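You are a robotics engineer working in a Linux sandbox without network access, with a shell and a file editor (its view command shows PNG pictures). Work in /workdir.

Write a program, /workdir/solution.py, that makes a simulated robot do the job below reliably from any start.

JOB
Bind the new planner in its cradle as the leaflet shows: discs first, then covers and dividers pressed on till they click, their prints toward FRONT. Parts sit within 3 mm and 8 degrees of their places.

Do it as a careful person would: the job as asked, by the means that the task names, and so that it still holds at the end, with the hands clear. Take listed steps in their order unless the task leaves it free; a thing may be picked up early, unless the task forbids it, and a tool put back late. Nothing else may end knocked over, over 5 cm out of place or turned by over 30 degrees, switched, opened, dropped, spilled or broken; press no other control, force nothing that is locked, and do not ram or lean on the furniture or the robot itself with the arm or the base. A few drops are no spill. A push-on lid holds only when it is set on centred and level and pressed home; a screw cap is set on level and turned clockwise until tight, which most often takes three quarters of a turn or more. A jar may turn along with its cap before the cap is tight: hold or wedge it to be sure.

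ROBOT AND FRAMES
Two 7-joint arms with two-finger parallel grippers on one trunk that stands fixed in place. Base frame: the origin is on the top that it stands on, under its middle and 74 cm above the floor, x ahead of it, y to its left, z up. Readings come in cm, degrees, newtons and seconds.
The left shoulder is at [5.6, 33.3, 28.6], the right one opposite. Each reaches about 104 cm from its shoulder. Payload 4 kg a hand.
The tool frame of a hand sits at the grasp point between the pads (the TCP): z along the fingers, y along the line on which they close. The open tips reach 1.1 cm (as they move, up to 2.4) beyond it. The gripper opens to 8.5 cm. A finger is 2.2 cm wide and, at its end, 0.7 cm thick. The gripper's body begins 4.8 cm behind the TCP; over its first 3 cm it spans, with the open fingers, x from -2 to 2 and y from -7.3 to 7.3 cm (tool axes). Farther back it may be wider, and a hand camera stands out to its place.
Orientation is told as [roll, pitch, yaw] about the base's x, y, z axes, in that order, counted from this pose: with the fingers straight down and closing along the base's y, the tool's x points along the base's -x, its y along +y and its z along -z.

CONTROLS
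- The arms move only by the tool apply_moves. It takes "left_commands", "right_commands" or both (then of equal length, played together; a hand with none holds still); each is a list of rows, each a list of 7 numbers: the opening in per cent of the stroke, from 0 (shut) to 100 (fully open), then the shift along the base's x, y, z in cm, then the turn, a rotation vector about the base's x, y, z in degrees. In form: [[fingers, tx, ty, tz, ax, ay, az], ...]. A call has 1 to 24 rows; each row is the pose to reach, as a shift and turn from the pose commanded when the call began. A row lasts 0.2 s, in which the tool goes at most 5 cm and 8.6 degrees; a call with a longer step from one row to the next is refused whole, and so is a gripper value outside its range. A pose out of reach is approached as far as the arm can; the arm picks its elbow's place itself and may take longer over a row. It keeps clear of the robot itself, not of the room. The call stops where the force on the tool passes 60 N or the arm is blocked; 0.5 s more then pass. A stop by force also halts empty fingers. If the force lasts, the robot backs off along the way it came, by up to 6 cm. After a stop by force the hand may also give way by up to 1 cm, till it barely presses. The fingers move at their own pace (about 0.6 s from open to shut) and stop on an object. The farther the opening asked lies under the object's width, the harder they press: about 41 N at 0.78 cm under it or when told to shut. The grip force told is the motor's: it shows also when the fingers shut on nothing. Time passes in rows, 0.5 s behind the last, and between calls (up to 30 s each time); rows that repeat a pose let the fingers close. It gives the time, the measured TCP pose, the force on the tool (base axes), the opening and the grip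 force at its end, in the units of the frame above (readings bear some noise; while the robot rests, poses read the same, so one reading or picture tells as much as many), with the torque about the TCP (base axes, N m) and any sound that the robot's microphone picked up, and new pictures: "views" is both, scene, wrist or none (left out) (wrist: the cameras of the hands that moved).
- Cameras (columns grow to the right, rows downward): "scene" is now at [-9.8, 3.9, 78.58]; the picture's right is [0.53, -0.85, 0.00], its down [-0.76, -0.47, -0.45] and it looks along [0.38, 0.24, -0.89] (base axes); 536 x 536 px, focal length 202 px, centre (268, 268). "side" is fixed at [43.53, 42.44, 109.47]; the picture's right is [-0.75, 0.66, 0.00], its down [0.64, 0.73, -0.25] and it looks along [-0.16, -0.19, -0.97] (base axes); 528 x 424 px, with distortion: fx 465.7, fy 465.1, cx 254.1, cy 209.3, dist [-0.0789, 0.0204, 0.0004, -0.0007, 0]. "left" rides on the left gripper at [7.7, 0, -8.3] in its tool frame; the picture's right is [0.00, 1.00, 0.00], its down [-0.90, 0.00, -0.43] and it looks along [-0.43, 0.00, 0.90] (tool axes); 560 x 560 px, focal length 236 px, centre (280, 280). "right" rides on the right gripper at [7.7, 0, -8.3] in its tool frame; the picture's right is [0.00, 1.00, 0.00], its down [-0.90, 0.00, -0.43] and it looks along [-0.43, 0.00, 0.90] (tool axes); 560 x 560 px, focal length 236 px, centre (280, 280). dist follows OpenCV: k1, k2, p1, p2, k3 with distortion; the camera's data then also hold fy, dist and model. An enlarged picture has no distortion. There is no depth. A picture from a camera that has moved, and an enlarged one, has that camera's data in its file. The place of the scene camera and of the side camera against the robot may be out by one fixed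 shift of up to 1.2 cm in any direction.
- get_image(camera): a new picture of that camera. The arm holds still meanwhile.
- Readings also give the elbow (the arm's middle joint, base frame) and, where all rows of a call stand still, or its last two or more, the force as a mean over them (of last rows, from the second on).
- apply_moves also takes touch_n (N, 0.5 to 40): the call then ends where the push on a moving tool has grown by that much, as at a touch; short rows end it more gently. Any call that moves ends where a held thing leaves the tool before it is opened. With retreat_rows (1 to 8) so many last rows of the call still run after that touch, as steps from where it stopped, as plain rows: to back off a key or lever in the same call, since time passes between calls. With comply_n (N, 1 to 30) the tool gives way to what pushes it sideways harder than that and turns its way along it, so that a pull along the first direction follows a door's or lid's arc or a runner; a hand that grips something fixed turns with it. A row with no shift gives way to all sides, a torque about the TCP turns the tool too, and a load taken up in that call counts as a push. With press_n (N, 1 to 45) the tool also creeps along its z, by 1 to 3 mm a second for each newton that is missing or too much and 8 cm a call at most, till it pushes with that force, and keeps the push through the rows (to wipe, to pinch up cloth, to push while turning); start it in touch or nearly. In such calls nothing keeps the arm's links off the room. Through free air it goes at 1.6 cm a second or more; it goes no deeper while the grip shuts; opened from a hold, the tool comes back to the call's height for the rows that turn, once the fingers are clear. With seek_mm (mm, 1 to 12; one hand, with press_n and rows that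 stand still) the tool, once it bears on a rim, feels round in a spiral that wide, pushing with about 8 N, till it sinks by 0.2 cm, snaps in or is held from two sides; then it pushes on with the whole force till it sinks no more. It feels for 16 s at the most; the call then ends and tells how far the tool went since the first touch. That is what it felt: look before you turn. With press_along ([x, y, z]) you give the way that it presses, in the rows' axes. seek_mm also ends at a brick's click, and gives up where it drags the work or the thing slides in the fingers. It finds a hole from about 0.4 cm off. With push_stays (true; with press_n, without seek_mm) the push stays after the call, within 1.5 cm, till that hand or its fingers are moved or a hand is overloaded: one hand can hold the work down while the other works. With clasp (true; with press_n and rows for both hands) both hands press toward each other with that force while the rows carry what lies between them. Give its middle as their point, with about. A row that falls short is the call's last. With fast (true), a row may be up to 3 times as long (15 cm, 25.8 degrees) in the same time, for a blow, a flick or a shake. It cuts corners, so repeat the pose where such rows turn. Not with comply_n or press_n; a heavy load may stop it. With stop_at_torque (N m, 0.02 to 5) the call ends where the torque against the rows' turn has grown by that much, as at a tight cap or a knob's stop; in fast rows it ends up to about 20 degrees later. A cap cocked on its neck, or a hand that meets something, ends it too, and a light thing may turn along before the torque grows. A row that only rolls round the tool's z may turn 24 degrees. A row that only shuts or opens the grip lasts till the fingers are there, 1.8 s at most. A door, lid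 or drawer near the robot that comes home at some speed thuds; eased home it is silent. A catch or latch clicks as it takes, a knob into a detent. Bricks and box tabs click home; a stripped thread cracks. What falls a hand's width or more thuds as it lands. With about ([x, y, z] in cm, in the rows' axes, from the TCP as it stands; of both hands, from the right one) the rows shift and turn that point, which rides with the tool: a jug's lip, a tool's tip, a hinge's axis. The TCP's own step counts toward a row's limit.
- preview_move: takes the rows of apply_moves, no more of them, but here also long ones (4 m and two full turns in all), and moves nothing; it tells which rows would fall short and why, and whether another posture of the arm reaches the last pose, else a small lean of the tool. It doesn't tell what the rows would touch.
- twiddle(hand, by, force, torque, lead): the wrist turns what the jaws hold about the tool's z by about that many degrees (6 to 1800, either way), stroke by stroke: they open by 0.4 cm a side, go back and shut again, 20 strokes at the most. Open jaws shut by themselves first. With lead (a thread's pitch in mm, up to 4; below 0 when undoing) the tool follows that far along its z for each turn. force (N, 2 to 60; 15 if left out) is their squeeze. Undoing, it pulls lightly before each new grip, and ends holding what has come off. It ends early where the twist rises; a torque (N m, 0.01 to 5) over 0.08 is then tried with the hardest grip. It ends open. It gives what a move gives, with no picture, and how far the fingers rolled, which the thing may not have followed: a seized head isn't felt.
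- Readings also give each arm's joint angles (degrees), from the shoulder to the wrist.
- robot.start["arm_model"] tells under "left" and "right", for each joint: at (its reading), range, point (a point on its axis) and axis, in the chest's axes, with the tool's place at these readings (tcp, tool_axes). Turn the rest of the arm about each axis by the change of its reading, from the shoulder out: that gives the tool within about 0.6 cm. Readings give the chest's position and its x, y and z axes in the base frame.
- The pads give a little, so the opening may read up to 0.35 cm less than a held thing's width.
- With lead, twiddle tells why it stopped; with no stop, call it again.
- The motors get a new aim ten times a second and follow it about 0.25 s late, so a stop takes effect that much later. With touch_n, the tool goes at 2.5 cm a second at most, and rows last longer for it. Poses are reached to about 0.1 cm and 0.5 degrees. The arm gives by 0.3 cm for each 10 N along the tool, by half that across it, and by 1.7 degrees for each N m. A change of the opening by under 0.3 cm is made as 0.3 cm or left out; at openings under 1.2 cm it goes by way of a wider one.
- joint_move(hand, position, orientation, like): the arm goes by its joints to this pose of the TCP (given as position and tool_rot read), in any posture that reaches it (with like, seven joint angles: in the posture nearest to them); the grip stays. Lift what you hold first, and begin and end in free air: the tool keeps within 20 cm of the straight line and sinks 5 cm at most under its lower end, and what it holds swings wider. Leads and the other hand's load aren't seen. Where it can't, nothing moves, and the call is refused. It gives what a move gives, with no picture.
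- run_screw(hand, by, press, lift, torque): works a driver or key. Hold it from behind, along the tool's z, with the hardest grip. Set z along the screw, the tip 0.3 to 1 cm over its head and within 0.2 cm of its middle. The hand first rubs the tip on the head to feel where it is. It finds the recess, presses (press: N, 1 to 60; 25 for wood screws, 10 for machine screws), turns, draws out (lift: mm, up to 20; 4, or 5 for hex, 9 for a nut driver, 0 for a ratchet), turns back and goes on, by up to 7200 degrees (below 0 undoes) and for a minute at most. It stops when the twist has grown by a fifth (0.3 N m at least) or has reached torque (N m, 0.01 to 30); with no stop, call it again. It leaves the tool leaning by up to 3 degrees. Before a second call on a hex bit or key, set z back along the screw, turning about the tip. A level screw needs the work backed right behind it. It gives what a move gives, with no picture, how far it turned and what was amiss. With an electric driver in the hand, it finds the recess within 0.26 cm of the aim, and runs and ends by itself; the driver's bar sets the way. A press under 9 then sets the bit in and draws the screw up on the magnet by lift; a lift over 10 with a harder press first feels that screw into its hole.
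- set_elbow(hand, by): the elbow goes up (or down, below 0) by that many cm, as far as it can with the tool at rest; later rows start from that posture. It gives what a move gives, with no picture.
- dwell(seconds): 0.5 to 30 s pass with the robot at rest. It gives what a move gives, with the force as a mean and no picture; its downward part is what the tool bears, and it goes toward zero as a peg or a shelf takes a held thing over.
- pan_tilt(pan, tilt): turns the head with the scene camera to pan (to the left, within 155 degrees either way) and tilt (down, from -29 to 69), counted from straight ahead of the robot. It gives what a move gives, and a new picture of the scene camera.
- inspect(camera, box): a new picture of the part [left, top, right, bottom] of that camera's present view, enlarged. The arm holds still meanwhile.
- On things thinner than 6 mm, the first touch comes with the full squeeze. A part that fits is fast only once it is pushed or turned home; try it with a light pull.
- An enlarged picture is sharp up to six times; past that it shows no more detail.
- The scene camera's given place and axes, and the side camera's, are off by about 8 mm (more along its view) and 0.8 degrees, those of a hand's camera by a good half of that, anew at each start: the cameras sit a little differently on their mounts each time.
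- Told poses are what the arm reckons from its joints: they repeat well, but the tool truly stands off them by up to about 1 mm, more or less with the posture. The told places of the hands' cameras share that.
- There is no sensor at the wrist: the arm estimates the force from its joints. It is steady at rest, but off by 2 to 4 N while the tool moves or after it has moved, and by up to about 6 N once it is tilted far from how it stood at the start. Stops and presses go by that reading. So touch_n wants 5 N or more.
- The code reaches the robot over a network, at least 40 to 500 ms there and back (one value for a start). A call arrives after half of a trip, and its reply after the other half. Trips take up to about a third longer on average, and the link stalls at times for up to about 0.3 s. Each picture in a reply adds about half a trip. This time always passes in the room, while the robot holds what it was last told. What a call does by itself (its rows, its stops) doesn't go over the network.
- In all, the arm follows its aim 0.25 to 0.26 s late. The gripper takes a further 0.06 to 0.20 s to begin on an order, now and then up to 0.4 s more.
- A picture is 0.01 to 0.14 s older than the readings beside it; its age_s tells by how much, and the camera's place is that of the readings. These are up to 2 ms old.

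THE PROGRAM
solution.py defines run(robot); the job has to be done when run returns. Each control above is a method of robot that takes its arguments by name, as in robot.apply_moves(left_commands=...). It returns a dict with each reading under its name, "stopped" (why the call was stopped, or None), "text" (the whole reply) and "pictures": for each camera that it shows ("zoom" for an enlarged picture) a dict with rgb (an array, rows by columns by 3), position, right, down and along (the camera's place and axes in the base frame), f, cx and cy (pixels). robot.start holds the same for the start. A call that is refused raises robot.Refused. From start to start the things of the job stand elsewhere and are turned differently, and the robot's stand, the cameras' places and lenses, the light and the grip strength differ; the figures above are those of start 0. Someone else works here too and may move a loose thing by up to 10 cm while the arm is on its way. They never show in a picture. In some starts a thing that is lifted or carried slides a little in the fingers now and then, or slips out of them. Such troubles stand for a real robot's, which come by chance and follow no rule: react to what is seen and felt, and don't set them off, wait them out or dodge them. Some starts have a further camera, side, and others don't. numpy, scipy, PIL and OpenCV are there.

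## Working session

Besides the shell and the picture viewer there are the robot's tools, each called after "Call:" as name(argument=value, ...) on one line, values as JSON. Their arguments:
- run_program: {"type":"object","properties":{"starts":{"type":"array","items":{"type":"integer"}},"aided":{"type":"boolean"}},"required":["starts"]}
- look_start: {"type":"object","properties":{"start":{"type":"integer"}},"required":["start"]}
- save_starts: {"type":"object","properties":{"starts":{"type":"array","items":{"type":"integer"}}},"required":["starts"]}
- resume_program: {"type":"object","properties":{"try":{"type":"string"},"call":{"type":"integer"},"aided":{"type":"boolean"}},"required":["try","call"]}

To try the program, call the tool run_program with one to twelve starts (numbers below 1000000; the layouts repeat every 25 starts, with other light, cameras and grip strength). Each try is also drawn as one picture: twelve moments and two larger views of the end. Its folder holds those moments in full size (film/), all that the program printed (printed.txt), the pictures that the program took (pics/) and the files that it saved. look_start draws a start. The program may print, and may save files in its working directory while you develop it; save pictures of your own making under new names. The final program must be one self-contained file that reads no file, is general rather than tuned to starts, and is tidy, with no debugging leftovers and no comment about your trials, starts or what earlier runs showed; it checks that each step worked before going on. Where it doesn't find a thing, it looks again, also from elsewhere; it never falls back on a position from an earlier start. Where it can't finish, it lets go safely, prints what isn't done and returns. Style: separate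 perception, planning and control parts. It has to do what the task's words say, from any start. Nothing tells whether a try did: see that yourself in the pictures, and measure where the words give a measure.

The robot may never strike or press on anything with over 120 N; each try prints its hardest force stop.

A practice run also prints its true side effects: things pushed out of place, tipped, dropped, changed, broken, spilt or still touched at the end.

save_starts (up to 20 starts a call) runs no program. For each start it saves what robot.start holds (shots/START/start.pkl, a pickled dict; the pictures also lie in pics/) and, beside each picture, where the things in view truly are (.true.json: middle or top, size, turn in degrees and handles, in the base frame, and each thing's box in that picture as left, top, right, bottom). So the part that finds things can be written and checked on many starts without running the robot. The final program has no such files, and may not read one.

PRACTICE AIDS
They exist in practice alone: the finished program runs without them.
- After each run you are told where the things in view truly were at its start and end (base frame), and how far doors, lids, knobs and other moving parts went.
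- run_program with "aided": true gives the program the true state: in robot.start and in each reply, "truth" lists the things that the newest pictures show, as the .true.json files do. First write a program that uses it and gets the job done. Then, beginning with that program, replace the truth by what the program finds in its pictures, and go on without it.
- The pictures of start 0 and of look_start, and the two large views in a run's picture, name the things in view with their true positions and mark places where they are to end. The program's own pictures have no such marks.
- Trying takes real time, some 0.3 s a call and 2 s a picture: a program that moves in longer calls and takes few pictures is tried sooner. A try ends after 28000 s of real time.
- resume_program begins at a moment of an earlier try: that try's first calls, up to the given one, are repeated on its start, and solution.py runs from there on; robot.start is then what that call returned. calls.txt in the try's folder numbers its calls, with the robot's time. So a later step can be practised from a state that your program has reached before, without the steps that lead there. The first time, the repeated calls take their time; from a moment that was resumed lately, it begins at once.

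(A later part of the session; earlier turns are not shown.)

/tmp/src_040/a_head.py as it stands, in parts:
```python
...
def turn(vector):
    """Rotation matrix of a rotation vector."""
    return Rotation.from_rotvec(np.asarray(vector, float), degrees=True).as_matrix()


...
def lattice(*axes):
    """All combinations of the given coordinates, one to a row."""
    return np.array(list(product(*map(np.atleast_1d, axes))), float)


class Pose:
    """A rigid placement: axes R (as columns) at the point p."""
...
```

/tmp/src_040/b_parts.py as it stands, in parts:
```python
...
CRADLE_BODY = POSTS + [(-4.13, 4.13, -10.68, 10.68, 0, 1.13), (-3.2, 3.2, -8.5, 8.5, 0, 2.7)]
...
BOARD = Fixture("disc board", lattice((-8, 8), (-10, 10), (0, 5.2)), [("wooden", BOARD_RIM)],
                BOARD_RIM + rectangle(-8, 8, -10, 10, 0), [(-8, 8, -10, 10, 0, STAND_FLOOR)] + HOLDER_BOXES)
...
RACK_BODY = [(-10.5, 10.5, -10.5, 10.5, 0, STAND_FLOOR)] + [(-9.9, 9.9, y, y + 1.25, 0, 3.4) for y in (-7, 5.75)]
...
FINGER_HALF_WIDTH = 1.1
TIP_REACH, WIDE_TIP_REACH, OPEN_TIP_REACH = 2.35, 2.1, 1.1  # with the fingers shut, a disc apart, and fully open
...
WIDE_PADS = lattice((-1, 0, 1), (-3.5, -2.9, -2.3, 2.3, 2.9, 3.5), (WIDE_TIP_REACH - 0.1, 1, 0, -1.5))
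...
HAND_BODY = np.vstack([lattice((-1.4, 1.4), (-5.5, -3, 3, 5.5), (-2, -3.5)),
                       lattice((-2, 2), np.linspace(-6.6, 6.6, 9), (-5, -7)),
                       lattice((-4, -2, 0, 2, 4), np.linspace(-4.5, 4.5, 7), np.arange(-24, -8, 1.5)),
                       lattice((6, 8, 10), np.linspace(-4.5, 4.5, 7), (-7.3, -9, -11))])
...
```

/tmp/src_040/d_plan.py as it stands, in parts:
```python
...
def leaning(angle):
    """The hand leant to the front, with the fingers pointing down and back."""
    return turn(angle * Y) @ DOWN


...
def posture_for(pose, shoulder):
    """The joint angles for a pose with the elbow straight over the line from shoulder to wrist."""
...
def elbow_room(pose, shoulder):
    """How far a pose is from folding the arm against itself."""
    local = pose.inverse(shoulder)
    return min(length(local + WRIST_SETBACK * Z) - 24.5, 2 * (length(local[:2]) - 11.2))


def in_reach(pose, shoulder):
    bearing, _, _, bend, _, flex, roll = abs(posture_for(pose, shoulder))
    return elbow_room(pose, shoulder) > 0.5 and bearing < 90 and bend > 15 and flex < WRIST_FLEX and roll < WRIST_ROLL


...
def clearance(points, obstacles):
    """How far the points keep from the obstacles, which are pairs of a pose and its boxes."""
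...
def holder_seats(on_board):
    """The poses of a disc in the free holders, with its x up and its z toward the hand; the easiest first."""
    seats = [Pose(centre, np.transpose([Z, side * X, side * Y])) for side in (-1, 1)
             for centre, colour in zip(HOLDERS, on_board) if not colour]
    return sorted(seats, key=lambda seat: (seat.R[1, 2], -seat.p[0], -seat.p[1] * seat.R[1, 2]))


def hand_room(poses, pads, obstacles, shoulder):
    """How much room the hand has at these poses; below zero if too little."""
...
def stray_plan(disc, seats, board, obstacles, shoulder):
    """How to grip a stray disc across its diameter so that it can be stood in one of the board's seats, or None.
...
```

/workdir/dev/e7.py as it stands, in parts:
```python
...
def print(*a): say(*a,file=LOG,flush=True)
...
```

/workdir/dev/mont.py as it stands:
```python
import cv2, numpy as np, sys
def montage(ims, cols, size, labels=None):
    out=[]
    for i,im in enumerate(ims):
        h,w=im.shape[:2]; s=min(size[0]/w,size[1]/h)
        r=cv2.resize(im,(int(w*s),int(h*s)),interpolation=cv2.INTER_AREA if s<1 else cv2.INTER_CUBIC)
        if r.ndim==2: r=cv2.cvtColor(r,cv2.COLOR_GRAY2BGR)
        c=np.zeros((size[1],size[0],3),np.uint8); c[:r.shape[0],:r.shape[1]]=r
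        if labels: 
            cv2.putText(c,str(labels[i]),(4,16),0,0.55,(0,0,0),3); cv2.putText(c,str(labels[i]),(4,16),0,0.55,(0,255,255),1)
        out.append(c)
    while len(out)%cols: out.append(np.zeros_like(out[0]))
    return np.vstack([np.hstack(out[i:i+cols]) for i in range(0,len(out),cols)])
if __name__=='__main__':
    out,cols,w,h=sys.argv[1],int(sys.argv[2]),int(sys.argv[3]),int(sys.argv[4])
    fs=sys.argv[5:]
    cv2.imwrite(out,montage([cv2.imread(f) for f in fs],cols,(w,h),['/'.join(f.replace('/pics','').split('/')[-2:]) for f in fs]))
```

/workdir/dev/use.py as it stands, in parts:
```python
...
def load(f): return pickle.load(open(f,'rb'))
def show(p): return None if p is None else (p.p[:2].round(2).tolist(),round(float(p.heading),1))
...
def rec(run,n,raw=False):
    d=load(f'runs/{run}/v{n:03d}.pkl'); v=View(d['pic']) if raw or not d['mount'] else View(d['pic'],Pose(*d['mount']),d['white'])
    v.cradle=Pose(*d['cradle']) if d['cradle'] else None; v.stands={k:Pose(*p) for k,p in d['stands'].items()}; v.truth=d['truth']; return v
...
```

```bash
cd /workdir; cat dev/r.sh; cat dev/l.sh; cat dev/x3.py; cat dev/use.py; cat dev/wrap.py; ls runs | tail; ls runs/041_start5 | head -20
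```

```text
#!/bin/bash
# recovery digest of a run
python3 - "$@" <<'P'
import sys,glob,re
for d in sorted(glob.glob(f'/workdir/runs/{sys.argv[1]}*')):
    out=['\n== '+d.split('/')[-1]]; n=0
    for l in open(d+'/log.txt'):
        m=re.match(r'(\d+) (\w+)',l)
        if m: n=m[1]
        if 'TEST DROP' in l: out.append(f'\n{n} DROP '+l.split('DROP ')[1][:3]+':')
        elif '!!' in l: out.append(f'[{n} !!'+l[5:].split('[')[0].strip()[:70]+']')
        elif 'fit_loose' in l:
            m=re.search(r'mid \[(.*?)\] n \[(.*?)\].*share (\S+) TRUE (.*)',l)
            if not m: out.append(f'{n}:None'); continue
            p=list(map(float,m[1].split())); T=eval(m[4]); e=sum((a-b)**2 for a,b in zip(p,T[0][0]))**.5 if T else 0
            out.append(f'{n}:({p[0]:.0f},{p[1]:.0f},{p[2]:.1f} nz{float(m[2].split()[2]):.1f})'+(f'ERR{e:.1f}/{m[3]}' if e>.5 else ''))
        elif 'fit_stray' in l:
            m=re.search(r'<\[(.*?)\].* n \[(.*?)\]',l); out.append(f'{n}:disc'+(str([round(float(x),1) for x in m[1].split()]+[abs(float(m[2].split()[2]))]) if m else 'None'))
        elif 'pinch_plan' in l and 'slant' in l: out.append('pinch'+l.split('slant ')[1].strip())
        elif 'slide_sheet' in l and 'STOP' in l: out.append('slide')
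        elif 'REFUSED' in l or 'Error' in l: out.append('['+l[:60].strip()+']')
        elif 'out of reach' in l: out.append(f'[{n} short]')
        elif 'snap' in l: out.append('SNAP')
        elif l.startswith('END'): out.append('END '+l.split()[-1])
    print(*out,end='')
print()
P
#!/bin/bash
awk -v a=$2 -v b=$3 '/^[0-9]+ /{n=$1} n>=a&&n<=b' /workdir/runs/$1/log.txt | sed -E 's/ +/ /g; s/\[ /[/g' | cut -c1-${4:-175}
# practice only: lets discs go on their way, to make strays
import zlib
_sd=Job.set_disc; _DR={'n':0}
def _drop(s,board,holder,slot):
    _DR['n']+=1
    if _DR['n'] not in DROPS: return _sd(s,board,holder,slot)
    rng=np.random.default_rng(zlib.crc32(str(s.link.robot.start['left_position']+s.link.robot.start['right_position']).encode())+_DR['n']+SEED)
    hand=s.hand; grasp,release=disc_plan(slot)
    hand.move(board@Pose(HOLDERS[holder])@grasp+4*Z,opening=22)
    disc=s.check(BOARD)@Pose(HOLDERS[holder]); s.take([disc@grasp],DISC_LIFT,DISC_THICKNESS)
    goals=[p@grasp for p in disc_route(disc,s.cradle,slot)]+[s.cradle@release@grasp+3*Z]
    way=list(interpolate(hand.pose,goals,4.5)); k=int(rng.integers(2,len(way)-1)); st=hand.pose
    rows=[[0 if i<k else 20,*(p.p-st.p).tolist(),*turn_vector(p.R@st.R.T).tolist()] for i,p in enumerate(way[:k+2])]
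    hand.drive('apply_moves',**{hand.side+'_commands':rows}); hand.opening=20
    raise Mishap(f'TEST DROP at {way[k].p}')
Job.set_disc=_drop
Job.bind_sheets=lambda s:None
DROPS=(1,3,5,6); SEED=0
import pickle, json, glob, sys, time, os
for _f in sorted(glob.glob('/workdir/src/*.py')): exec(compile(open(_f).read(),_f,'exec'))
sys.path.insert(0,'/workdir/dev')
from mont import montage
np.set_printoptions(suppress=True,linewidth=170,precision=2)
def load(f): return pickle.load(open(f,'rb'))
def show(p): return None if p is None else (p.p[:2].round(2).tolist(),round(float(p.heading),1))
def draw(view,ends,k=2,col=(0,200,0),im=None):
    if im is None: im=cv2.resize(view.rgb[...,::-1].clip(0,255).astype(np.uint8),None,fx=k,fy=k,interpolation=cv2.INTER_CUBIC)
    for e in ends:
        if e.ndim==1: cv2.circle(im,tuple(np.round((e+.5)*k-.5).astype(int)),1,col,-1); continue
        m=e.mean(0); e=m+(e-m)*.6
        a,b=[tuple(np.round(((p+.5)*k-.5)*16).astype(int)) for p in e]
        cv2.line(im,a,b,col,1,cv2.LINE_AA,4)
    return im
SC=[]
def spy(name):
    f=globals()[name]
    def g(*a,**k):
        r=f(*a,**k); SC.append((name,r[1] if isinstance(r,tuple) else r)); return r
    globals()[name]=g
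for _n in('search_table','fit_edges','best_fit','edge_share'): spy(_n)
def last(name,n=1): return np.round([v for k,v in SC if k==name][-n:],2)
import re
def rec(run,n,raw=False):
    d=load(f'runs/{run}/v{n:03d}.pkl'); v=View(d['pic']) if raw or not d['mount'] else View(d['pic'],Pose(*d['mount']),d['white'])
    v.cradle=Pose(*d['cradle']) if d['cradle'] else None; v.stands={k:Pose(*p) for k,p in d['stands'].items()}; v.truth=d['truth']; return v
def shots(run):
    tool={}; out=[]
    for l in open(f'runs/{run}/log.txt'):
        m=re.match(r'(\d+) \w+ J? ([lr]) [\d.]+ (\[.*?\]) (\[.*?\])',l)
        if m: tool[m[2]]=Pose(eval(m[3]),Rotation.from_euler('xyz',eval(m[4]),degrees=True).as_matrix()@ZERO_AXES)
        m=re.match(r'(\d+) (inspect|get_image) (\w+) (\w+)',l)
        if m: out.append((int(m[1]),m[3][0],m[4],tool.get(m[3][0])))
    return out


# ---------------- dev logging ----------------
import time as _time, pickle as _pickle, traceback as _tb
np.set_printoptions(suppress=True,linewidth=200,precision=2)
_LOG=open('log.txt','w'); _SC={}; _ST={'n':0,'job':None}
def _log(*a): print(*a,file=_LOG,flush=True)
def _fmt(r):
    if isinstance(r,Pose): return f'<{r.p} {turn_vector(r.R)}>'
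    if isinstance(r,(Sheet,Fixture)): return r.name
    if isinstance(r,dict): return {_fmt(k):_fmt(v) for k,v in r.items()}
    if isinstance(r,(tuple,list)): return '('+' '.join(str(_fmt(x)) for x in r)+')'
    if isinstance(r,(float,np.floating)): return round(float(r),2)
    if isinstance(r,View): return 'view'
    return r
def _spy(name,score=None,extra=None):
    if name not in globals(): return
    f=globals()[name]
    def g(*a,**k):
        r=f(*a,**k); _SC[name]=r
        if score!='quiet': _log('  *',name,_fmt(r),_fmt(_SC[score][1]) if score in _SC else '',extra(r,*a) if extra else '')
        return r
    globals()[name]=g
for _n in('search_table','fit_edges','best_fit'): _spy(_n,'quiet')
for _n,_s in(('fit_fixture','best_fit'),('register','best_fit'),('calibrate','fit_edges'),('read_discs',None),('read_berths',None),('next_disc',None),('sheet_grasp',None),('spot_strays',None),('stray_grasp',None)): _spy(_n,_s)
_spy('refit','fit_edges',lambda r,v,f,p:(f.name,len(visible(v,f,p)),_SC['fit_edges'][0]))
_spy('fit_stray',None,lambda r,v,c,g:r and f'{c} n {r.R[:,2]} share {np.array([edge_share(x.rgb,disc_contour(x,r)) for x in v])}'); _spy('fit_held_disc','best_fit',lambda r,v,e:_fmt(e.inverse@r)); _spy('search_table'); _spy('name_sheet',None,lambda r,v,p:_fmt(face_look(v,p)))
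_spy('fit_sheet','fit_edges',lambda r,v,s,p,c:'' if r is None else f'REL {_fmt(c.inverse@r)} MOVED {_fmt(p.inverse@r)}')
_spy('spot_sheet'); _spy('find_table_edge'); _spy('pinch_plan',None,lambda r,s,p,*a:r and f'slant {turn_vector((p@r[0]).R.T@r[1][1].R)[0]:.0f}')
_spy('fit_loose_sheet',None,lambda r,v,s,p,l:r and f"mid {r(s.height/2*Z)} n {r.R[:,0]} up {r.R[:,2]} share {fit_outline(v,s,r)[1]:.2f} TRUE {[(t['centre'],t['tilt']) for t in _ST['job'].link.readings.get('truth',[]) if s.name.lower() in t['name']]}")
class _R:
    def __init__(s,r): s.r=r; s.start=r.start; s.Refused=r.Refused
    def __getattr__(s,name):
        def f(**k):
            _ST['n']+=1
            try: r=getattr(s.r,name)(**k)
            except s.r.Refused as e: _log(_ST['n'],name,'REFUSED',e); raise
            h=k.get('hand') or k.get('camera') or ('left' if 'left_commands' in k else 'right')
            if name in('get_image','inspect'):
                j=_ST['job']; a=[x for x in(j.hand,j.watcher) if x.side==h][0] if j else None
                p=list(r['pictures'].values())[0]
                _pickle.dump(dict(pic=p,tool=(r.get(h+'_position'),r.get(h+'_tool_rot')),mount=(a.mount.p,a.mount.R) if a else None,white=a.white if a else 1,truth=r.get('truth'),cradle=(j.cradle.p,j.cradle.R) if j and j.places.get('cradle') else None,stands={n:(q.p,q.R) for n,q in j.places.items() if q} if j else None),open(f"v{_ST['n']:03d}.pkl",'wb'))
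                _log(_ST['n'],name,h,_tb.extract_stack()[-4].name,r.get('heard') or '')
            elif name=='preview_move': _log(_ST['n'],name,r['text'][:300])
            else:
                notes=[l for l in r['text'].split('\n') if l and not l.startswith(('left_','right_','time_s','chest','head','truth')) and 'allow a turn' not in l]
                who=[x.name for x in _tb.extract_stack()[:-2] if x.name not in('move','swing','fingers','drive','go','rise')][-1]
                _log(_ST['n'],who,'J' if name=='joint_move' else '',h[0],r['time_s'],r[h+'_position'],r[h+'_tool_rot'],'F',r[h+'_ft_force'],'gap',r[h+'_finger_gap'],'q',np.round(r[h+'_joint angles']).astype(int),*(['STOP',r['stopped'][11:60]] if r['stopped'] else []),*[x[:110] for x in notes if not x.startswith('stopped')])
            return r
        return f
for _E in (Trouble,Mishap):
    def _ei(s,*a): Exception.__init__(s,*a); _log('  !!',type(s).__name__,*a,[x.name for x in _tb.extract_stack()[-4:-1]])
    _E.__init__=_ei
_run=run; _init=Job.__init__
def _i(s,r): _init(s,r); _ST['job']=s
Job.__init__=_i
def run(robot):
    try: _run(_R(robot))
    except BaseException: _log(_tb.format_exc()); raise
    j=_ST['job']; _log('END',j.in_slots,[s.name for s in j.bound],j.link.readings['time_s'])
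038_start16
038_start3
038_start6
038_start9
039_start6
040_start6
041_start10
041_start100
041_start4
041_start5
calls.txt
film
film.png
log.txt
pics
printed.txt
solution.py
v001.pkl
v002.pkl
v005.pkl
v006.pkl
v009.pkl
v011.pkl
v013.pkl
v014.pkl
v017.pkl
v019.pkl
v021.pkl
v023.pkl
v026.pkl
```

```bash
cd /workdir; dev/r.sh 041 | cut -c1-200 | head -120
```

```text
== 041_start10 
38 DROP at : 
68 DROP at : 
98 DROP at : 
112 DROP at : 153:disc[26.1, -49.6, 0.1, 1.0] 157:disc[25.0, -43.9, 0.7, 1.0] 166:disc[25.2, -43.9, 0.8, 1.0] 184:disc[26.8, -45.3, 0.5, 0.53] [196 !!Trouble a disc is missing] END 330.9
== 041_start100 
38 DROP at : 
68 DROP at : 
98 DROP at : 
112 DROP at : 153:disc[29.8, -3.2, 0.9, 0.98] 157:disc[26.0, 10.1, 0.1, 1.0] 161:disc[9.1, -5.9, 0.2, 1.0] 207:disc[26.1, 10.1, 0.2, 1.0] 211:disc[9.1, -5.9, 0.2, 1.0] [239 !!Trouble a disc is missing
== 041_start4 
38 DROP at : 
68 DROP at : 
98 DROP at : 
112 DROP at : 153:disc[25.1, -58.6, 1.9, 0.92] 157:disc[26.0, -52.5, 1.9, 0.92] 161:disc[25.6, -31.9, 0.3, 1.0] 209:disc[26.1, -52.5, 1.9, 0.92] 213:disc[25.6, -31.9, 0.3, 1.0] [224 short] [224 !!Trou
== 041_start5 
38 DROP at : 
68 DROP at : 
98 DROP at : 
112 DROP at : 153:disc[28.4, 30.7, 0.2, 1.0] 157:disc[26.1, 23.0, 0.8, 1.0] 161:disc[25.9, 27.2, -0.2, 0.94] [189 !!Trouble a disc is missing] END 295.4
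```

```bash
cd /workdir; dev/l.sh 041_start5 140 190 220; dev/l.sh 041_start4 205 226 220
```

```text
140 guesses l 227.6 [30.02, 33.0, 40.0] [0.0, 0.0, -180.0] F [1.4, -2.5, 1.6] gap 8.53 q [-1 -10 0 98 0 92 0]
141 get_image left guesses 
 * search_table (<[23.1 62. 0. ] [0. 0. -14.]> 0.55) 
142 measure l 230.7 [30.79, 60.04, 39.98] [-0.1, -9.9, 166.1] F [0.9, -0.1, 1.5] gap 8.53 q [-21 11 26 79 4 96 60]
143 measure l 231.9 [30.85, 59.9, 35.99] [0.0, -10.1, 165.5] F [0.2, 0.0, -0.2] gap 8.53 q [-21 11 25 86 4 89 60]
144 inspect left measure 
 * fit_fixture <[22.84 62.1 0. ] [0. 0. -13.75]> 0.93 
 * read_berths {'plain cover': 4.2, 'December divider': -4.2, 'November divider': 8.4, 'October divider': -8.4, 'floral cover': 0.0} 
145 find_strays l 235.3 [27.98, 17.99, 36.02] [0.0, -10.4, -179.9] F [-0.5, 1.2, 0.7] gap 8.53 q [16 1 -12 97 -5 91 -28]
146 find_strays l 236.8 [27.94, 18.0, 26.02] [-0.2, -9.8, -179.8] F [0.7, -1.1, 2.6] gap 8.53 q [17 4 -13 112 -4 72 -28]
147 find_strays l 238.0 [27.94, 18.02, 26.05] [-0.2, -9.7, -179.8] F [0.7, -1.1, 2.6] gap 8.53 q [17 4 -13 112 -4 72 -28]
148 get_image left find_strays 
 * spot_strays ((red [186.5 189.11]) (red [246.61 208.68]) (gold [216.66 212.96])) 
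149 find_strays l 239.9 [34.93, 25.38, 26.02] [0.3, -20.1, -180.0] F [-0.1, -2.5, 1.2] gap 8.53 q [6 17 -6 99 -3 84 -11]
150 find_strays l 241.2 [34.89, 25.23, 18.58] [0.0, -20.3, 179.5] F [1.0, -1.0, 1.9] gap 8.53 q [7 23 -6 107 -2 71 -11]
151 inspect left find_strays 
152 find_strays l 243.1 [34.94, 35.32, 18.57] [-0.1, -20.0, -179.9] F [2.4, -2.2, 0.5] gap 8.53 q [-5 22 -2 108 2 70 2]
153 inspect left find_strays 
 * fit_stray <[28.37 30.7 0.21] [0.55 179.64 -0.42]> red n [0.01 -0. -1. ] share [0.93 0.93]
154 find_strays l 246.3 [32.43, 17.73, 18.66] [-0.3, -20.0, -180.0] F [-0.4, -1.1, -1.5] gap 8.53 q [16 22 -9 107 -5 69 -22]
155 inspect left find_strays 
156 find_strays l 248.2 [32.41, 27.88, 18.62] [0.3, -19.8, 180.0] F [2.5, -1.4, -0.6] gap 8.53 q [4 19 -5 112 -2 68 -8]
157 inspect left find_strays 
 * fit_stray <[26.14 23.03 0.78] [-0.36 -1.58 0. ]> red n [-0.03 0.01 1. ] share [0.92 0.88]
158 find_strays l 250.8 [31.74, 21.84, 18.57] [-0.1, -19.9, 180.0] F [2.5, -0.3, -0.3] gap 8.53 q [11 20 -8 111 -4 68 -17]
159 inspect left find_strays 
160 find_strays l 252.8 [31.88, 31.94, 18.63] [-0.1, -20.3, -179.9] F [0.6, -1.5, 1.2] gap 8.53 q [-1 18 -3 113 0 69 -2]
161 inspect left find_strays 
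 * fit_stray <[25.89 27.16 -0.21] [-21.15 6.44 91.95]> gold n [-0.17 0.29 0.94] share [0.58 0.53]
162 find_strays l 256.2 [31.86, 31.9, 26.01] [-0.2, -20.2, -180.0] F [0.9, -2.7, -1.0] gap 8.53 q [-1 12 -3 106 0 82 -2]
163 find_strays l 257.5 [27.98, 37.99, 26.05] [0.1, -10.0, 179.9] F [3.5, -1.7, 1.0] gap 8.53 q [-8 0 2 117 2 73 10]
164 find_strays l 258.6 [27.99, 37.99, 26.04] [0.0, -10.1, 179.9] F [3.6, -1.6, 1.0] gap 8.53 q [-8 0 2 117 2 73 10]
165 get_image left find_strays 
 * spot_strays () 
166 find_strays l 261.7 [27.88, 2.96, 26.01] [-0.1, -10.1, 179.9] F [2.4, -0.9, 0.7] gap 8.53 q [30 18 -24 96 -1 73 -52]
167 find_strays l 262.9 [27.9, 2.99, 26.03] [0.0, -10.0, 179.9] F [2.4, -0.9, 0.7] gap 8.53 q [30 18 -24 97 -1 73 -52]
168 get_image left find_strays 
 * spot_strays () 
169 find_strays l 265.0 [27.94, 18.03, 25.99] [0.2, -24.9, 179.9] F [0.3, -3.0, 2.1] gap 8.53 q [8 16 -18 104 -6 83 -25]
170 find_strays l 266.1 [27.95, 17.96, 25.99] [0.1, -24.9, 179.9] F [0.4, -3.0, 2.1] gap 8.53 q [8 16 -18 104 -6 83 -25]
171 get_image left find_strays 
 * spot_strays () 
172 find_strays l 268.4 [28.02, 38.03, 26.02] [-0.1, -25.1, -179.9] F [1.6, -2.8, 1.0] gap 8.53 q [-14 12 -6 109 4 85 6]
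173 find_strays l 269.6 [28.0, 37.98, 25.99] [-0.2, -25.0, -179.9] F [1.8, -2.9, 1.0] gap 8.53 q [-13 12 -6 109 4 85 6]
174 get_image left find_strays 
 * spot_strays () 
175 find_strays l 272.6 [28.01, 2.95, 26.05] [-0.2, -25.1, -180.0] F [0.8, -1.0, -2.5] gap 8.53 q [26 26 -21 89 -9 84 -45]
176 find_strays l 273.8 [28.02, 3.0, 26.06] [-0.2, -25.0, -179.9] F [0.8, -1.0, -2.4] gap 8.53 q [26 26 -21 89 -9 84 -45]
177 get_image left find_strays 
 * spot_strays () 
178 find_strays l 275.9 [27.98, 3.03, 39.99] [-0.2, -25.0, -179.9] F [1.4, -1.0, -1.5] gap 8.53 q [27 22 -21 69 -11 107 -50]
179 find_strays l 278.2 [29.95, 32.97, 39.99] [0.2, -0.1, 179.8] F [1.4, -0.8, 2.0] gap 8.53 q [0 -10 0 98 0 92 1]
180 find_strays l 279.4 [29.98, 32.88, 40.02] [0.1, -0.2, 179.7] F [1.4, -0.8, 1.8] gap 8.53 q [0 -10 0 98 0 92 0]
181 get_image left find_strays 
 * spot_strays () 
182 find_strays l 281.3 [32.05, 23.0, 39.94] [0.0, -0.2, 179.7] F [1.7, 0.8, 2.8] gap 8.53 q [6 -4 -13 94 -1 91 -19]
183 find_strays l 282.6 [31.98, 23.1, 32.01] [-0.2, 0.2, -179.7] F [0.6, -1.8, 2.0] gap 8.53 q [7 -4 -13 107 -1 76 -20]
184 find_strays l 283.8 [31.98, 23.09, 32.04] [-0.2, 0.2, -179.7] F [0.6, -1.8, 2.0] gap 8.53 q [7 -4 -13 107 -1 76 -20]
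185 get_image left find_strays 
 * spot_strays () 
186 find_strays l 285.7 [32.0, 23.05, 42.05] [-0.2, 0.3, -179.7] F [0.4, -1.0, 0.1] gap 8.53 q [7 -5 -13 90 -1 94 -20]
187 find_strays l 287.8 [31.96, 49.45, 41.99] [0.0, -0.2, -179.8] F [2.0, -0.3, 2.5] gap 8.53 q [-13 -1 19 87 0 94 32]
188 find_strays l 289.0 [31.95, 49.45, 41.99] [-0.1, -0.2, -179.9] F [2.0, 0.1, 2.4] gap 8.53 q [-13 -1 19 87 1 94 32]
189 get_image left find_strays 
 * spot_strays () 
 !! Trouble a disc is missing ['run', 'do', 'set_discs']
190 release l 290.5 [31.96, 49.45, 41.99] [-0.1, -0.2, -179.9] F [2.0, 0.1, 2.4] gap 8.53 q [-13 -1 19 87 1 94 32]
205 find_strays r 346.1 [32.29, -57.49, 25.93] [-0.2, -20.1, 179.8] F [-5.8, 2.8, 1.9] gap 8.47 q [-14 23 29 93 2 82 41]
206 find_strays r 347.4 [32.28, -57.46, 18.7] [-0.1, -20.0, 179.8] F [-4.6, 0.6, -0.2] gap 8.47 q [-15 28 27 100 1 70 41]
207 inspect right find_strays 
208 find_strays r 349.4 [32.31, -47.41, 18.74] [0.0, -19.9, -179.7] F [-4.3, 0.3, 1.2] gap 8.47 q [-3 22 24 109 0 69 28]
209 inspect right find_strays 
 * fit_stray <[26.05 -52.46 1.93] [15.89 19.24 -87.09]> gold n [0.04 -0.38 0.92] share [0.92 0.92]
210 find_strays r 352.2 [31.9, -37.06, 18.68] [0.2, -19.9, 179.7] F [-4.2, -2.2, -0.2] gap 8.47 q [9 18 20 114 -3 68 12]
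211 inspect right find_strays 
212 find_strays r 354.4 [31.95, -26.97, 18.7] [0.2, -20.4, 179.7] F [-3.3, -0.9, -0.5] gap 8.47 q [22 19 16 113 -8 70 -2]
213 inspect right find_strays 
 * fit_stray <[25.6 -31.92 0.29] [-0.14 -0.17 0. ]> gold n [-0. 0. 1.] share [0.92 0.87]
214 find_strays r 357.5 [32.03, -27.03, 26.06] [0.2, -20.4, 179.7] F [-3.8, 0.4, 0.5] gap 8.47 q [22 13 16 105 -6 83 -4]
215 find_strays r 358.9 [27.98, -21.89, 25.99] [-0.1, -10.2, -179.7] F [-3.0, 0.1, 1.6] gap 8.47 q [32 2 10 115 -4 73 -19]
216 find_strays r 360.1 [28.01, -21.91, 25.98] [-0.2, -10.3, -179.8] F [-3.1, 0.1, 1.6] gap 8.47 q [32 2 10 115 -4 73 -19]
217 get_image right find_strays 
 * spot_strays () 
218 find_strays r 363.2 [28.03, -56.99, 26.04] [-0.2, -9.8, -179.8] F [-2.0, 0.5, 0.0] gap 8.47 q [-6 12 43 105 -1 72 50]
219 find_strays r 364.4 [28.05, -56.94, 26.05] [-0.2, -9.7, -179.7] F [-2.0, 0.6, 0.0] gap 8.47 q [-6 12 43 105 -1 72 50]
220 get_image right find_strays 
 * spot_strays () 
221 find_strays r 366.6 [27.99, -41.88, 26.05] [0.2, -24.8, 179.7] F [-4.1, -2.0, 1.6] gap 8.47 q [14 13 34 109 2 84 21]
222 find_strays r 367.8 [28.01, -41.92, 26.03] [0.1, -24.8, 179.7] F [-4.3, -2.4, 1.7] gap 8.47 q [14 13 34 108 2 84 21]
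223 get_image right find_strays 
 * spot_strays ((red [258.32 291.81])) 
224 find_strays r 371.4 [10.02, -42.83, 25.98] [0.2, -20.7, 179.7] F [-2.4, 0.4, 0.0] gap 8.47 q [-26 -14 6 131 12 81 27] right hand out of reach, approached as far as the arm can: row 5 (row 5: the arm would meet the ro
 !! Trouble the right arm fell short (out of reach) ['find_strays', 'go', 'move']
225 release r 372.7 [10.04, -42.94, 25.98] [0.2, -20.9, 179.7] F [-1.4, 1.9, 1.3] gap 8.47 q [-26 -14 6 131 12 80 27]
226 let_go r 374.0 [11.18, -42.87, 28.79] [0.3, -20.8, 179.7] F [-5.1, 1.3, -0.3] gap 8.47 q [-29 -14 2 126 11 86 28]
```

View /workdir/runs/041_start5/film.png

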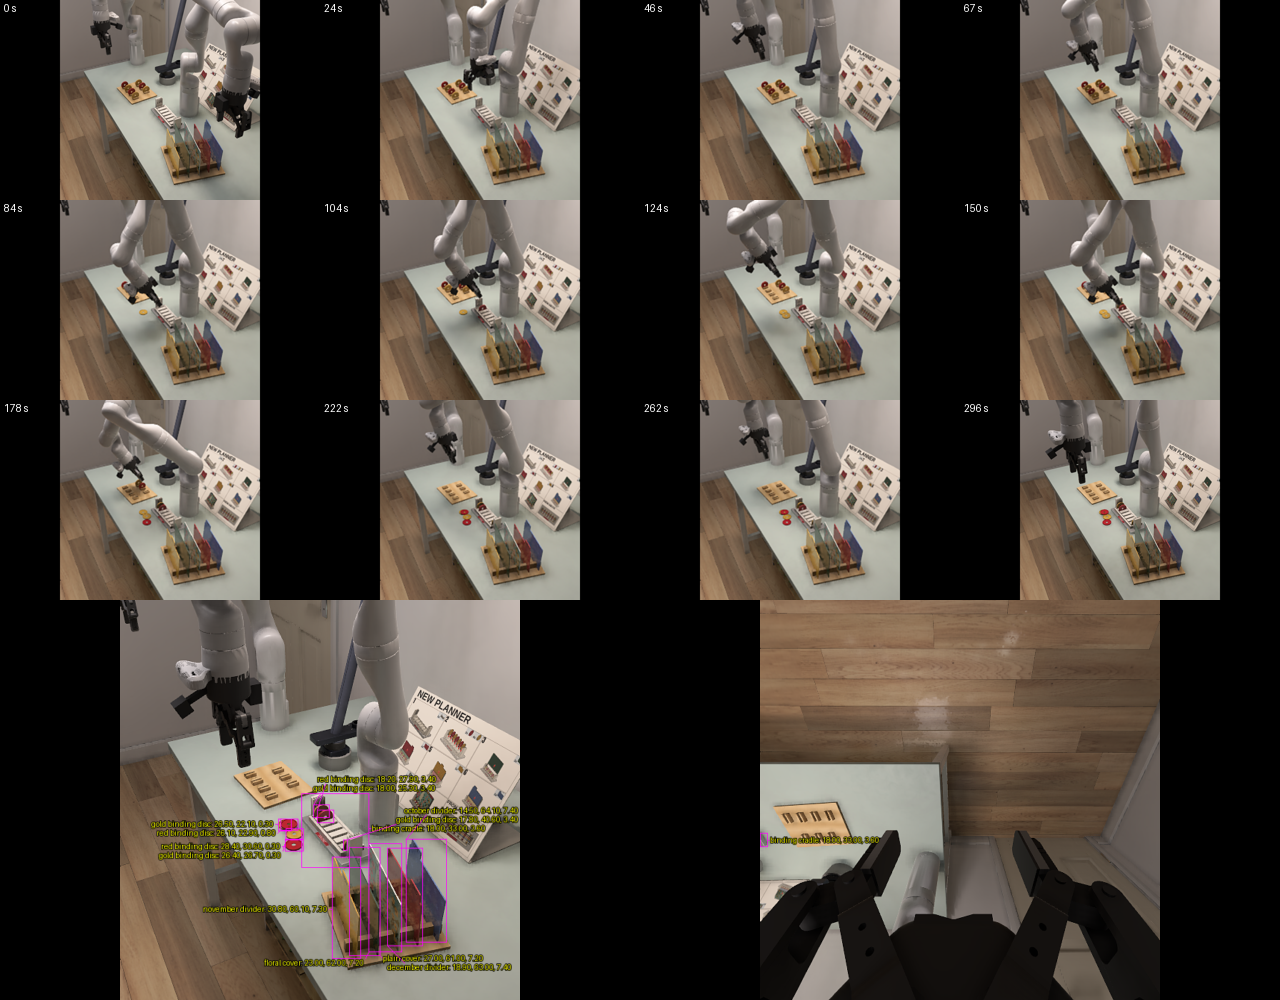

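```bash
cd /workdir; cat > dev/t7.py <<'E'
exec(open('dev/use.py').read())
v=rec('041_start5',161)
st=v.stands; cradle,board,rack=st['cradle'],st['disc board'],st['cover rack']
sh=np.array([6,33,28.6])
obs=[(Pose(),[(-np.inf,42.1,-np.inf,np.inf,-np.inf,0)]),(cradle,CRADLE_BODY),(rack,RACK_BODY),(board,BOARD.boxes)]
for z in (0.1,0.21,0.25,0.3,0.4):
    disc=Pose((28.37,30.7,z),turn((0.55,179.64,-0.42)))
    t=time.time(); p=stray_plan(disc,holder_seats([None]*7),board,obs,sh); print(z,p and (p[0]@p[1]).R[:,2],time.time()-t)
for lean,depth in product((30,45,60,75,90),(0,.35,.8)):
    axes=leaning(lean); grasp=Pose(-axes@(FINGER_HALF_WIDTH-0.3-depth,0,WIDE_TIP_REACH-0.12-depth),axes)
    print(lean,depth,grasp(WIDE_PADS)[:,2].min().round(2),grasp(lattice((-1.1,1.1),0,WIDE_TIP_REACH))[:,2].min().round(2),[round(hand_room([board@s@grasp],WIDE_PADS,obs,sh),1) for s in holder_seats([None]*7)])
E
python3 dev/t7.py; diff <(sed -n '/^def hand_room/,/^def stray_route/p' /tmp/src_before_recovery/d_plan.py) <(sed -n '/^def hand_room/,/^def stray_route/p' src/d_plan.py)
```

```text
0.1 None 0.16237139701843262
0.21 None 0.20924687385559082
0.25 None 0.20560359954833984
0.3 None 0.20790958404541016
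0.4 None 0.20608854293823242
30 0 -0.12 -0.25 [-1, -1, -1, -1, -1, -1, -1, -1, -1, -1, -1, -1, -1, -1]
30 0.35 -0.6 -0.73 [-1, -1, -1, -1, -1, -1, -1, -1, -1, -1, -1, -1, -1, -1]
30 0.8 -1.21 -1.35 [-1, -1, -1, -1, -1, -1, -1, -1, -1, -1, -1, -1, -1, -1]
45 0 -0.16 -0.3 [-1, -1, -1, -1, -1, -1, -1, -1, -1, -1, -1, -1, -1, -1]
45 0.35 -0.65 -0.79 [-1, -1, -1, -1, -1, -1, -1, -1, -1, -1, -1, -1, -1, -1]
45 0.8 -1.29 -1.43 [-1, -1, -1, -1, -1, -1, -1, -1, -1, -1, -1, -1, -1, -1]
60 0 -0.18 -0.32 [-1, -1, -1, -1, -1, -1, -1, -1, -1, -1, -1, -1, -1, -1]
60 0.35 -0.66 -0.8 [-1, -1, -1, -1, -1, -1, -1, -1, -1, -1, -1, -1, -1, -1]
60 0.8 -1.28 -1.41 [-1, -1, -1, -1, -1, -1, -1, -1, -1, -1, -1, -1, -1, -1]
75 0 -0.2 -0.32 [3.2, 3.2, 3.2, 3.2, -1, -1, -1, -1, 3.2, 3.2, 3.2, -1, -1, 3.2]
75 0.35 -0.63 -0.75 [3.2, 3.2, 3.2, 3.2, -1, -1, -1, -1, 3.2, 3.2, 3.2, -1, 3.2, 3.2]
75 0.8 -1.18 -1.3 [3.2, 3.2, 3.2, 3.2, -1, -1, -1, -1, 3.2, 3.2, 3.2, -1, 3.2, 3.2]
90 0 -0.2 -0.3 [3.2, 3.2, 3.2, 3.2, -1, 3.2, 3.2, 3.2, 3.2, 3.2, 3.2, 3.2, 3.2, 3.2]
90 0.35 -0.55 -0.65 [3.2, 3.2, 3.2, 3.2, -1, 3.2, 3.2, 3.2, 3.2, 3.2, 3.2, 3.2, 3.2, 3.2]
90 0.8 -1.0 -1.1 [3.2, 3.2, 3.2, 3.2, -1, 3.2, 3.2, 3.2, 3.2, 3.2, 3.2, 3.2, 3.2, 3.2]
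1,5c1,3
< def hand_room(pose, approach, obstacles, shoulder):
<     """How much room the widely opened hand has as it comes this far to the pose; below zero if too little."""
<     start = pose @ Pose(-approach * Z)
<     pads = clearance(np.vstack([pose(WIDE_PADS), start(WIDE_PADS)]), obstacles)
<     if pads < -0.05 or not all(in_reach(stop, shoulder) for stop in (pose, start + 6 * Z)):
---
> def hand_room(poses, pads, obstacles, shoulder):
>     """How much room the hand has at these poses; below zero if too little."""
>     if not in_reach(poses[0], shoulder):
7,8c5,7
<     body = clearance(np.vstack([pose(HAND_BODY), start(HAND_BODY)]), obstacles)
<     return min(body, 2) + 4 * min(pads, 0.3) if body > 0.2 else -1
---
>     fingers = clearance(np.vstack([pose(pads) for pose in poses]), obstacles)
>     body = clearance(np.vstack([pose(HAND_BODY) for pose in poses]), obstacles) if fingers > -0.05 else -1
>     return min(body, 2) + 4 * min(fingers, 0.3) if body > 0.2 else -1
11,12c10,11
< def stray_plan(disc, holders, board, obstacles, shoulder):
<     """How to grip a stray disc across its diameter so that it can be stood in one of the holders, or None.
---
> def stray_plan(disc, seats, board, obstacles, shoulder):
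>     """How to grip a stray disc across its diameter so that it can be stood in one of the board's seats, or None.
14c13
<     Returns the disc's pose, turned about its axis as in the holder, the tool's pose in that frame, and the holder.
---
>     Returns the disc's pose, turned about its axis as in the seat, the tool's pose in that frame, and the seat.
20,22c19,20
<         usable = [holder for holder in holders
<                   if hand_room(in_holder(board, holder) @ grasp, 0, obstacles, shoulder) > 1]
<         for holder, flip, angle in product(usable[:1], (0, 180), range(0, 360, 10)):
---
>         usable = [seat for seat in seats if hand_room([board @ seat @ grasp], WIDE_PADS, obstacles, shoulder) > 1]
>         for seat, flip, angle in product(usable[:1], (0, 180), range(0, 360, 10)):
24,27c22,25
<             pick = pose @ grasp
<             room = hand_room(pick, STRAY_APPROACH, obstacles, shoulder)
<             if room >= 0 and abs(posture_for(pick, shoulder)[6]) < 135:
<                 plans.append((room + depth - 0.3 * pick.R[0, 2], pose, grasp, holder))
---
>             pick, start = pose @ grasp, pose @ grasp @ Pose(-APPROACH * Z)
>             room = hand_room([pick, start], WIDE_PADS, obstacles, shoulder)
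>             if room >= 0 and in_reach(start + 6 * Z, shoulder) and abs(posture_for(pick, shoulder)[6]) < 135:
>                 plans.append((room + depth - 0.3 * pick.R[0, 2], pose, grasp, seat))
```

```bash
cd /workdir; ls -d runs/021*; cat >> dev/t7.py <<'E'
for run,n,sh in (('041_start5',161,33),('041_start10',157,-33),('041_start100',157,33)):
    v=rec(run,n); st=v.stands; cradle,board,rack=st['cradle'],st['disc board'],st['cover rack']; sh=np.array([6,sh,28.6])
    obs=[(Pose(),[(-np.inf,42.1,-np.inf,np.inf,-np.inf,0)]),(cradle,CRADLE_BODY),(rack,RACK_BODY),(board,BOARD.boxes)]
    print(run,show(board))
    for lean in (30,45):
      axes=leaning(lean); grasp=Pose(-axes@(FINGER_HALF_WIDTH-0.3,0,WIDE_TIP_REACH-0.12),axes)
      for s in holder_seats([None]*7):
        p=board@s@grasp
        print(lean,s.p[:2],s.R[1,2],posture_for(p,sh).round(),round(elbow_room(p,sh),1),in_reach(p,sh),round(clearance(p(WIDE_PADS),obs),2),round(clearance(p(HAND_BODY),obs),2))
E
python3 dev/t7.py | tail -87 | awk 'NR%29!=0' | head -60; grep -n "in_holder" -A4 /tmp/src_before_recovery/d_plan.py | head -12; grep -n "WIDE_PADS =" -A1 /tmp/src_before_recovery/*.py
```

```text
runs/021_start0
runs/021_start13
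runs/021_start16
runs/021_start9
041_start5 ([21.63, 2.41], 4.2)
30 [ 4.05 -6.75] -1.0 [  71.   83.    0.   35.   15.  121. -165.] 45.8 False 0.63 2.28
30 [ 4.05 -2.25] -1.0 [  70.   76.    0.   53.   14.  109. -167.] 41.5 False 0.63 1.4
30 [4.05 2.25] -1.0 [  69.   71.    0.   67.   15.  101. -169.] 37.2 False 0.63 1.39
30 [4.05 6.75] -1.0 [  68.   67.    0.   78.   15.   93. -170.] 32.9 False 0.63 1.39
30 [-3.95 -4.5 ] -1.0 [  78.   77.    0.   51.    8.  112. -173.] 42.0 False 0.63 1.49
30 [-3.95  0.  ] -1.0 [  77.   72.    0.   65.    8.  102. -174.] 37.6 False 0.63 1.39
30 [-3.95  4.5 ] -1.0 [  76.   68.    0.   77.    8.   94. -175.] 33.2 False 0.63 1.39
30 [4.05 6.75] 1.0 [ -17.   73.    0.  152. -105.   61. -127.] -4.1 False 0.63 -0.02
30 [4.05 2.25] 1.0 [  -3.   74.    0.  153. -114.   71. -129.] -4.5 False 0.63 0.88
30 [ 4.05 -2.25] 1.0 [  12.   73.    0.  152. -122.   79. -136.] -3.9 False 0.63 1.39
30 [ 4.05 -6.75] 1.0 [  24.   70.    0.  149. -130.   82. -146.] -2.4 False 0.63 1.39
30 [-3.95  4.5 ] 1.0 [ -15.  103.    0.  166. -120.   80.  -85.] -10.8 False 0.63 0.13
30 [-3.95  0.  ] 1.0 [  12.  102.    0.  166. -121.  103. -100.] -10.6 False 0.63 1.39
30 [-3.95 -4.5 ] 1.0 [  33.   92.    0.  163. -132.  112. -125.] -9.1 False 0.63 1.39
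45 [ 4.05 -6.75] -1.0 [  70.   68.    0.   57.   11.   98. -167.] 40.2 False 0.7 3.46
45 [ 4.05 -2.25] -1.0 [  69.   63.    0.   70.   12.   90. -168.] 35.9 False 0.7 2.26
45 [4.05 2.25] -1.0 [  68.   59.    0.   81.   13.   83. -169.] 31.6 False 0.7 2.26
45 [4.05 6.75] -1.0 [  66.   56.    0.   91.   14.   76. -169.] 27.4 False 0.7 2.26
45 [-3.95 -4.5 ] -1.0 [  77.   64.    0.   69.    6.   92. -173.] 36.3 False 0.7 2.26
45 [-3.95  0.  ] -1.0 [  76.   60.    0.   81.    7.   84. -174.] 31.9 False 0.7 2.26
45 [-3.95  4.5 ] -1.0 [  75.   56.    0.   91.    8.   77. -174.] 27.5 False 0.7 2.26
45 [4.05 6.75] 1.0 [  -1.   57.    0.  158. -122.   56. -137.] -6.8 False 0.7 1.65
45 [4.05 2.25] 1.0 [  13.   55.    0.  156. -129.   61. -145.] -6.0 False 0.7 2.26
45 [ 4.05 -2.25] 1.0 [  26.   53.    0.  153. -135.   61. -155.] -4.2 False 0.7 2.26
45 [ 4.05 -6.75] 1.0 [  36.   50.    0.  148. -140.   58. -164.] -1.7 False 0.7 2.26
45 [-3.95  4.5 ] 1.0 [  15.  106.    0.  180. -133.  115.  -92.] -14.1 False 0.7 2.26
45 [-3.95  0.  ] 1.0 [  35.   77.    0.  170. -147.   97. -135.] -12.0 False 0.7 2.26
041_start10 ([21.9, -63.52], 9.1)
30 [ 4.05 -6.75] -1.0 [-69.  84.   0.  32. -13. 122. 167.] 46.2 False 0.63 2.28
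30 [ 4.05 -2.25] -1.0 [-68.  77.   0.  52. -12. 111. 169.] 41.8 False 0.63 1.4
30 [4.05 2.25] -1.0 [-67.  72.   0.  66. -12. 102. 170.] 37.5 False 0.63 1.39
30 [4.05 6.75] -1.0 [-66.  68.   0.  78. -13.  94. 171.] 33.2 False 0.63 1.39
30 [-3.95 -4.5 ] -1.0 [-75.  78.   0.  48.  -6. 113. 175.] 42.7 False 0.63 1.49
30 [-3.95  0.  ] -1.0 [-74.  72.   0.  63.  -6. 104. 175.] 38.3 False 0.63 1.39
30 [-3.95  4.5 ] -1.0 [-74.  68.   0.  76.  -6.  96. 176.] 33.9 False 0.63 1.39
30 [4.05 6.75] 1.0 [ 21.  80.   0. 157. 111.  65. 116.] -6.4 False 0.63 -0.62
30 [4.05 2.25] 1.0 [  4.  80.   0. 157. 118.  79. 121.] -6.6 False 0.63 0.88
30 [ 4.05 -2.25] 1.0 [-13.  77.   0. 155. 126.  87. 132.] -5.7 False 0.63 1.39
30 [ 4.05 -6.75] 1.0 [-26.  73.   0. 152. 135.  89. 145.] -3.8 False 0.63 1.39
30 [-3.95  4.5 ] 1.0 [ 16. 121.   0. 171. 120.  96.  67.] -12.5 False 0.63 0.13
30 [-3.95  0.  ] 1.0 [-19. 115.   0. 170. 117. 121.  91.] -11.9 False 0.63 1.39
30 [-3.95 -4.5 ] 1.0 [-41.  97.   0. 164. 137. 126. 128.] -10.0 False 0.63 1.39
45 [ 4.05 -6.75] -1.0 [-68.  69.   0.  56.  -9.  99. 169.] 40.6 False 0.7 3.46
45 [ 4.05 -2.25] -1.0 [-67.  64.   0.  69. -10.  91. 170.] 36.2 False 0.7 2.26
45 [4.05 2.25] -1.0 [-66.  60.   0.  81. -11.  84. 170.] 31.9 False 0.7 2.26
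45 [4.05 6.75] -1.0 [-64.  56.   0.  91. -12.  77. 171.] 27.6 False 0.7 2.26
45 [-3.95 -4.5 ] -1.0 [-74.  65.   0.  67.  -5.  93. 175.] 37.0 False 0.7 2.26
45 [-3.95  0.  ] -1.0 [-74.  60.   0.  79.  -5.  85. 175.] 32.5 False 0.7 2.26
45 [-3.95  4.5 ] -1.0 [-73.  56.   0.  90.  -5.  78. 176.] 28.1 False 0.7 2.26
45 [4.05 6.75] 1.0 [  1.  63.   0. 163. 129.  65. 128.] -9.2 False 0.7 2.25
45 [4.05 2.25] 1.0 [-14.  60.   0. 160. 136.  69. 141.] -8.0 False 0.7 2.26
45 [ 4.05 -2.25] 1.0 [-27.  55.   0. 156. 142.  67. 154.] -5.7 False 0.7 2.26
45 [ 4.05 -6.75] 1.0 [-37.  51.   0. 150. 146.  61. 164.] -2.8 False 0.7 2.26
45 [-3.95  4.5 ] 1.0 [-23. 109.   0. 180. 132. 126.  98.] -15.9 False 0.7 2.26
45 [-3.95  0.  ] 1.0 [-43.  86.   0. 173. 151. 114. 138.] -13.0 False 0.7 2.26
041_start100 ([21.38, -7.78], 2.2)
30 [ 4.05 -6.75] -1.0 [  75.   97.    0.    0.   18.  141. -159.] 55.2 False 0.63 2.28
30 [ 4.05 -2.25] -1.0 [  74.   97.    0.    0.   19.  140. -158.] 50.9 False 0.63 1.4
30 [4.05 2.25] -1.0 [  73.   85.    0.   30.   15.  123. -164.] 46.5 False 0.63 1.39
142:def in_holder(board, holder):
143-    """The pose of a disc in a holder, with its z pointing along its axis away from the cradle and its x up."""
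144-    return board @ Pose(HOLDERS[holder], np.transpose([Z, -X, -Y]))
145-
146-
--
167:                  if hand_room(in_holder(board, holder) @ grasp, 0, obstacles, shoulder) > 1]
168-        for holder, flip, angle in product(usable[:1], (0, 180), range(0, 360, 10)):
169-            pose = disc @ Pose(R=turn(flip * X) @ turn(angle * Z))
170-            pick = pose @ grasp
171-            room = hand_room(pick, STRAY_APPROACH, obstacles, shoulder)
/tmp/src_before_recovery/b_parts.py:82:WIDE_PADS = lattice((-1, 0, 1), (-3.5, -2.9, -2.3, 2.3, 2.9, 3.5), (WIDE_TIP_REACH - 0.1, 1, 0, -1.5))
/tmp/src_before_recovery/b_parts.py-83-HAND_BODY = np.vstack([lattice((-1.4, 1.4), (-5.5, -3, 3, 5.5), (-2, -3.5)),
```

```bash
cd /workdir; python3 -c "
import pickle,glob
d=pickle.load(open(glob.glob('shots/*/start.pkl')[0],'rb')); print(d['arm_model']['left']['range'])"; grep -h "stand_disc" runs/021*/log.txt | awk -F'q ' '{print $2}' | cut -c1-45 | awk '{gsub(/[\[\]]/,""); if ($7>140||$7<-140) print}' | sort | uniq | awk 'NR%5==0' | head -20; grep -n "def in_reach" -A5 /tmp/src_before_recovery/d_plan.py
```

```text
[[-175.0, 175.0], [-126.0, 126.0], [-175.0, 175.0], [2.0, 145.0], [-175.0, 175.0], [-117.0, 117.0], [-175.0, 175.0]]
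  66   36    1   70    6   96 -163
  71   77    8   45    7  111 -163
  73   72   13   65    5  102 -161
  74   66   16   70    5  104 -159
  74   68   15   70    5  100 -160
  75   65    5   56   10  104 -162
-69  34  -2  76 -10  98 159
-72  62  -4  74 -11  87 164
-74  59  -6  72 -11  94 162
-76  75 -11  57  -9 105 160
-78  70 -15  60  -8 107 157
89:def in_reach(pose, shoulder):
90-    _, _, _, bend, _, flex, _ = posture_for(pose, shoulder)
91-    return elbow_room(pose, shoulder) > 0.5 and bend > 15 and flex < WRIST_FLEX
92-
93-
94-def raised(pose, height, shoulder):
```

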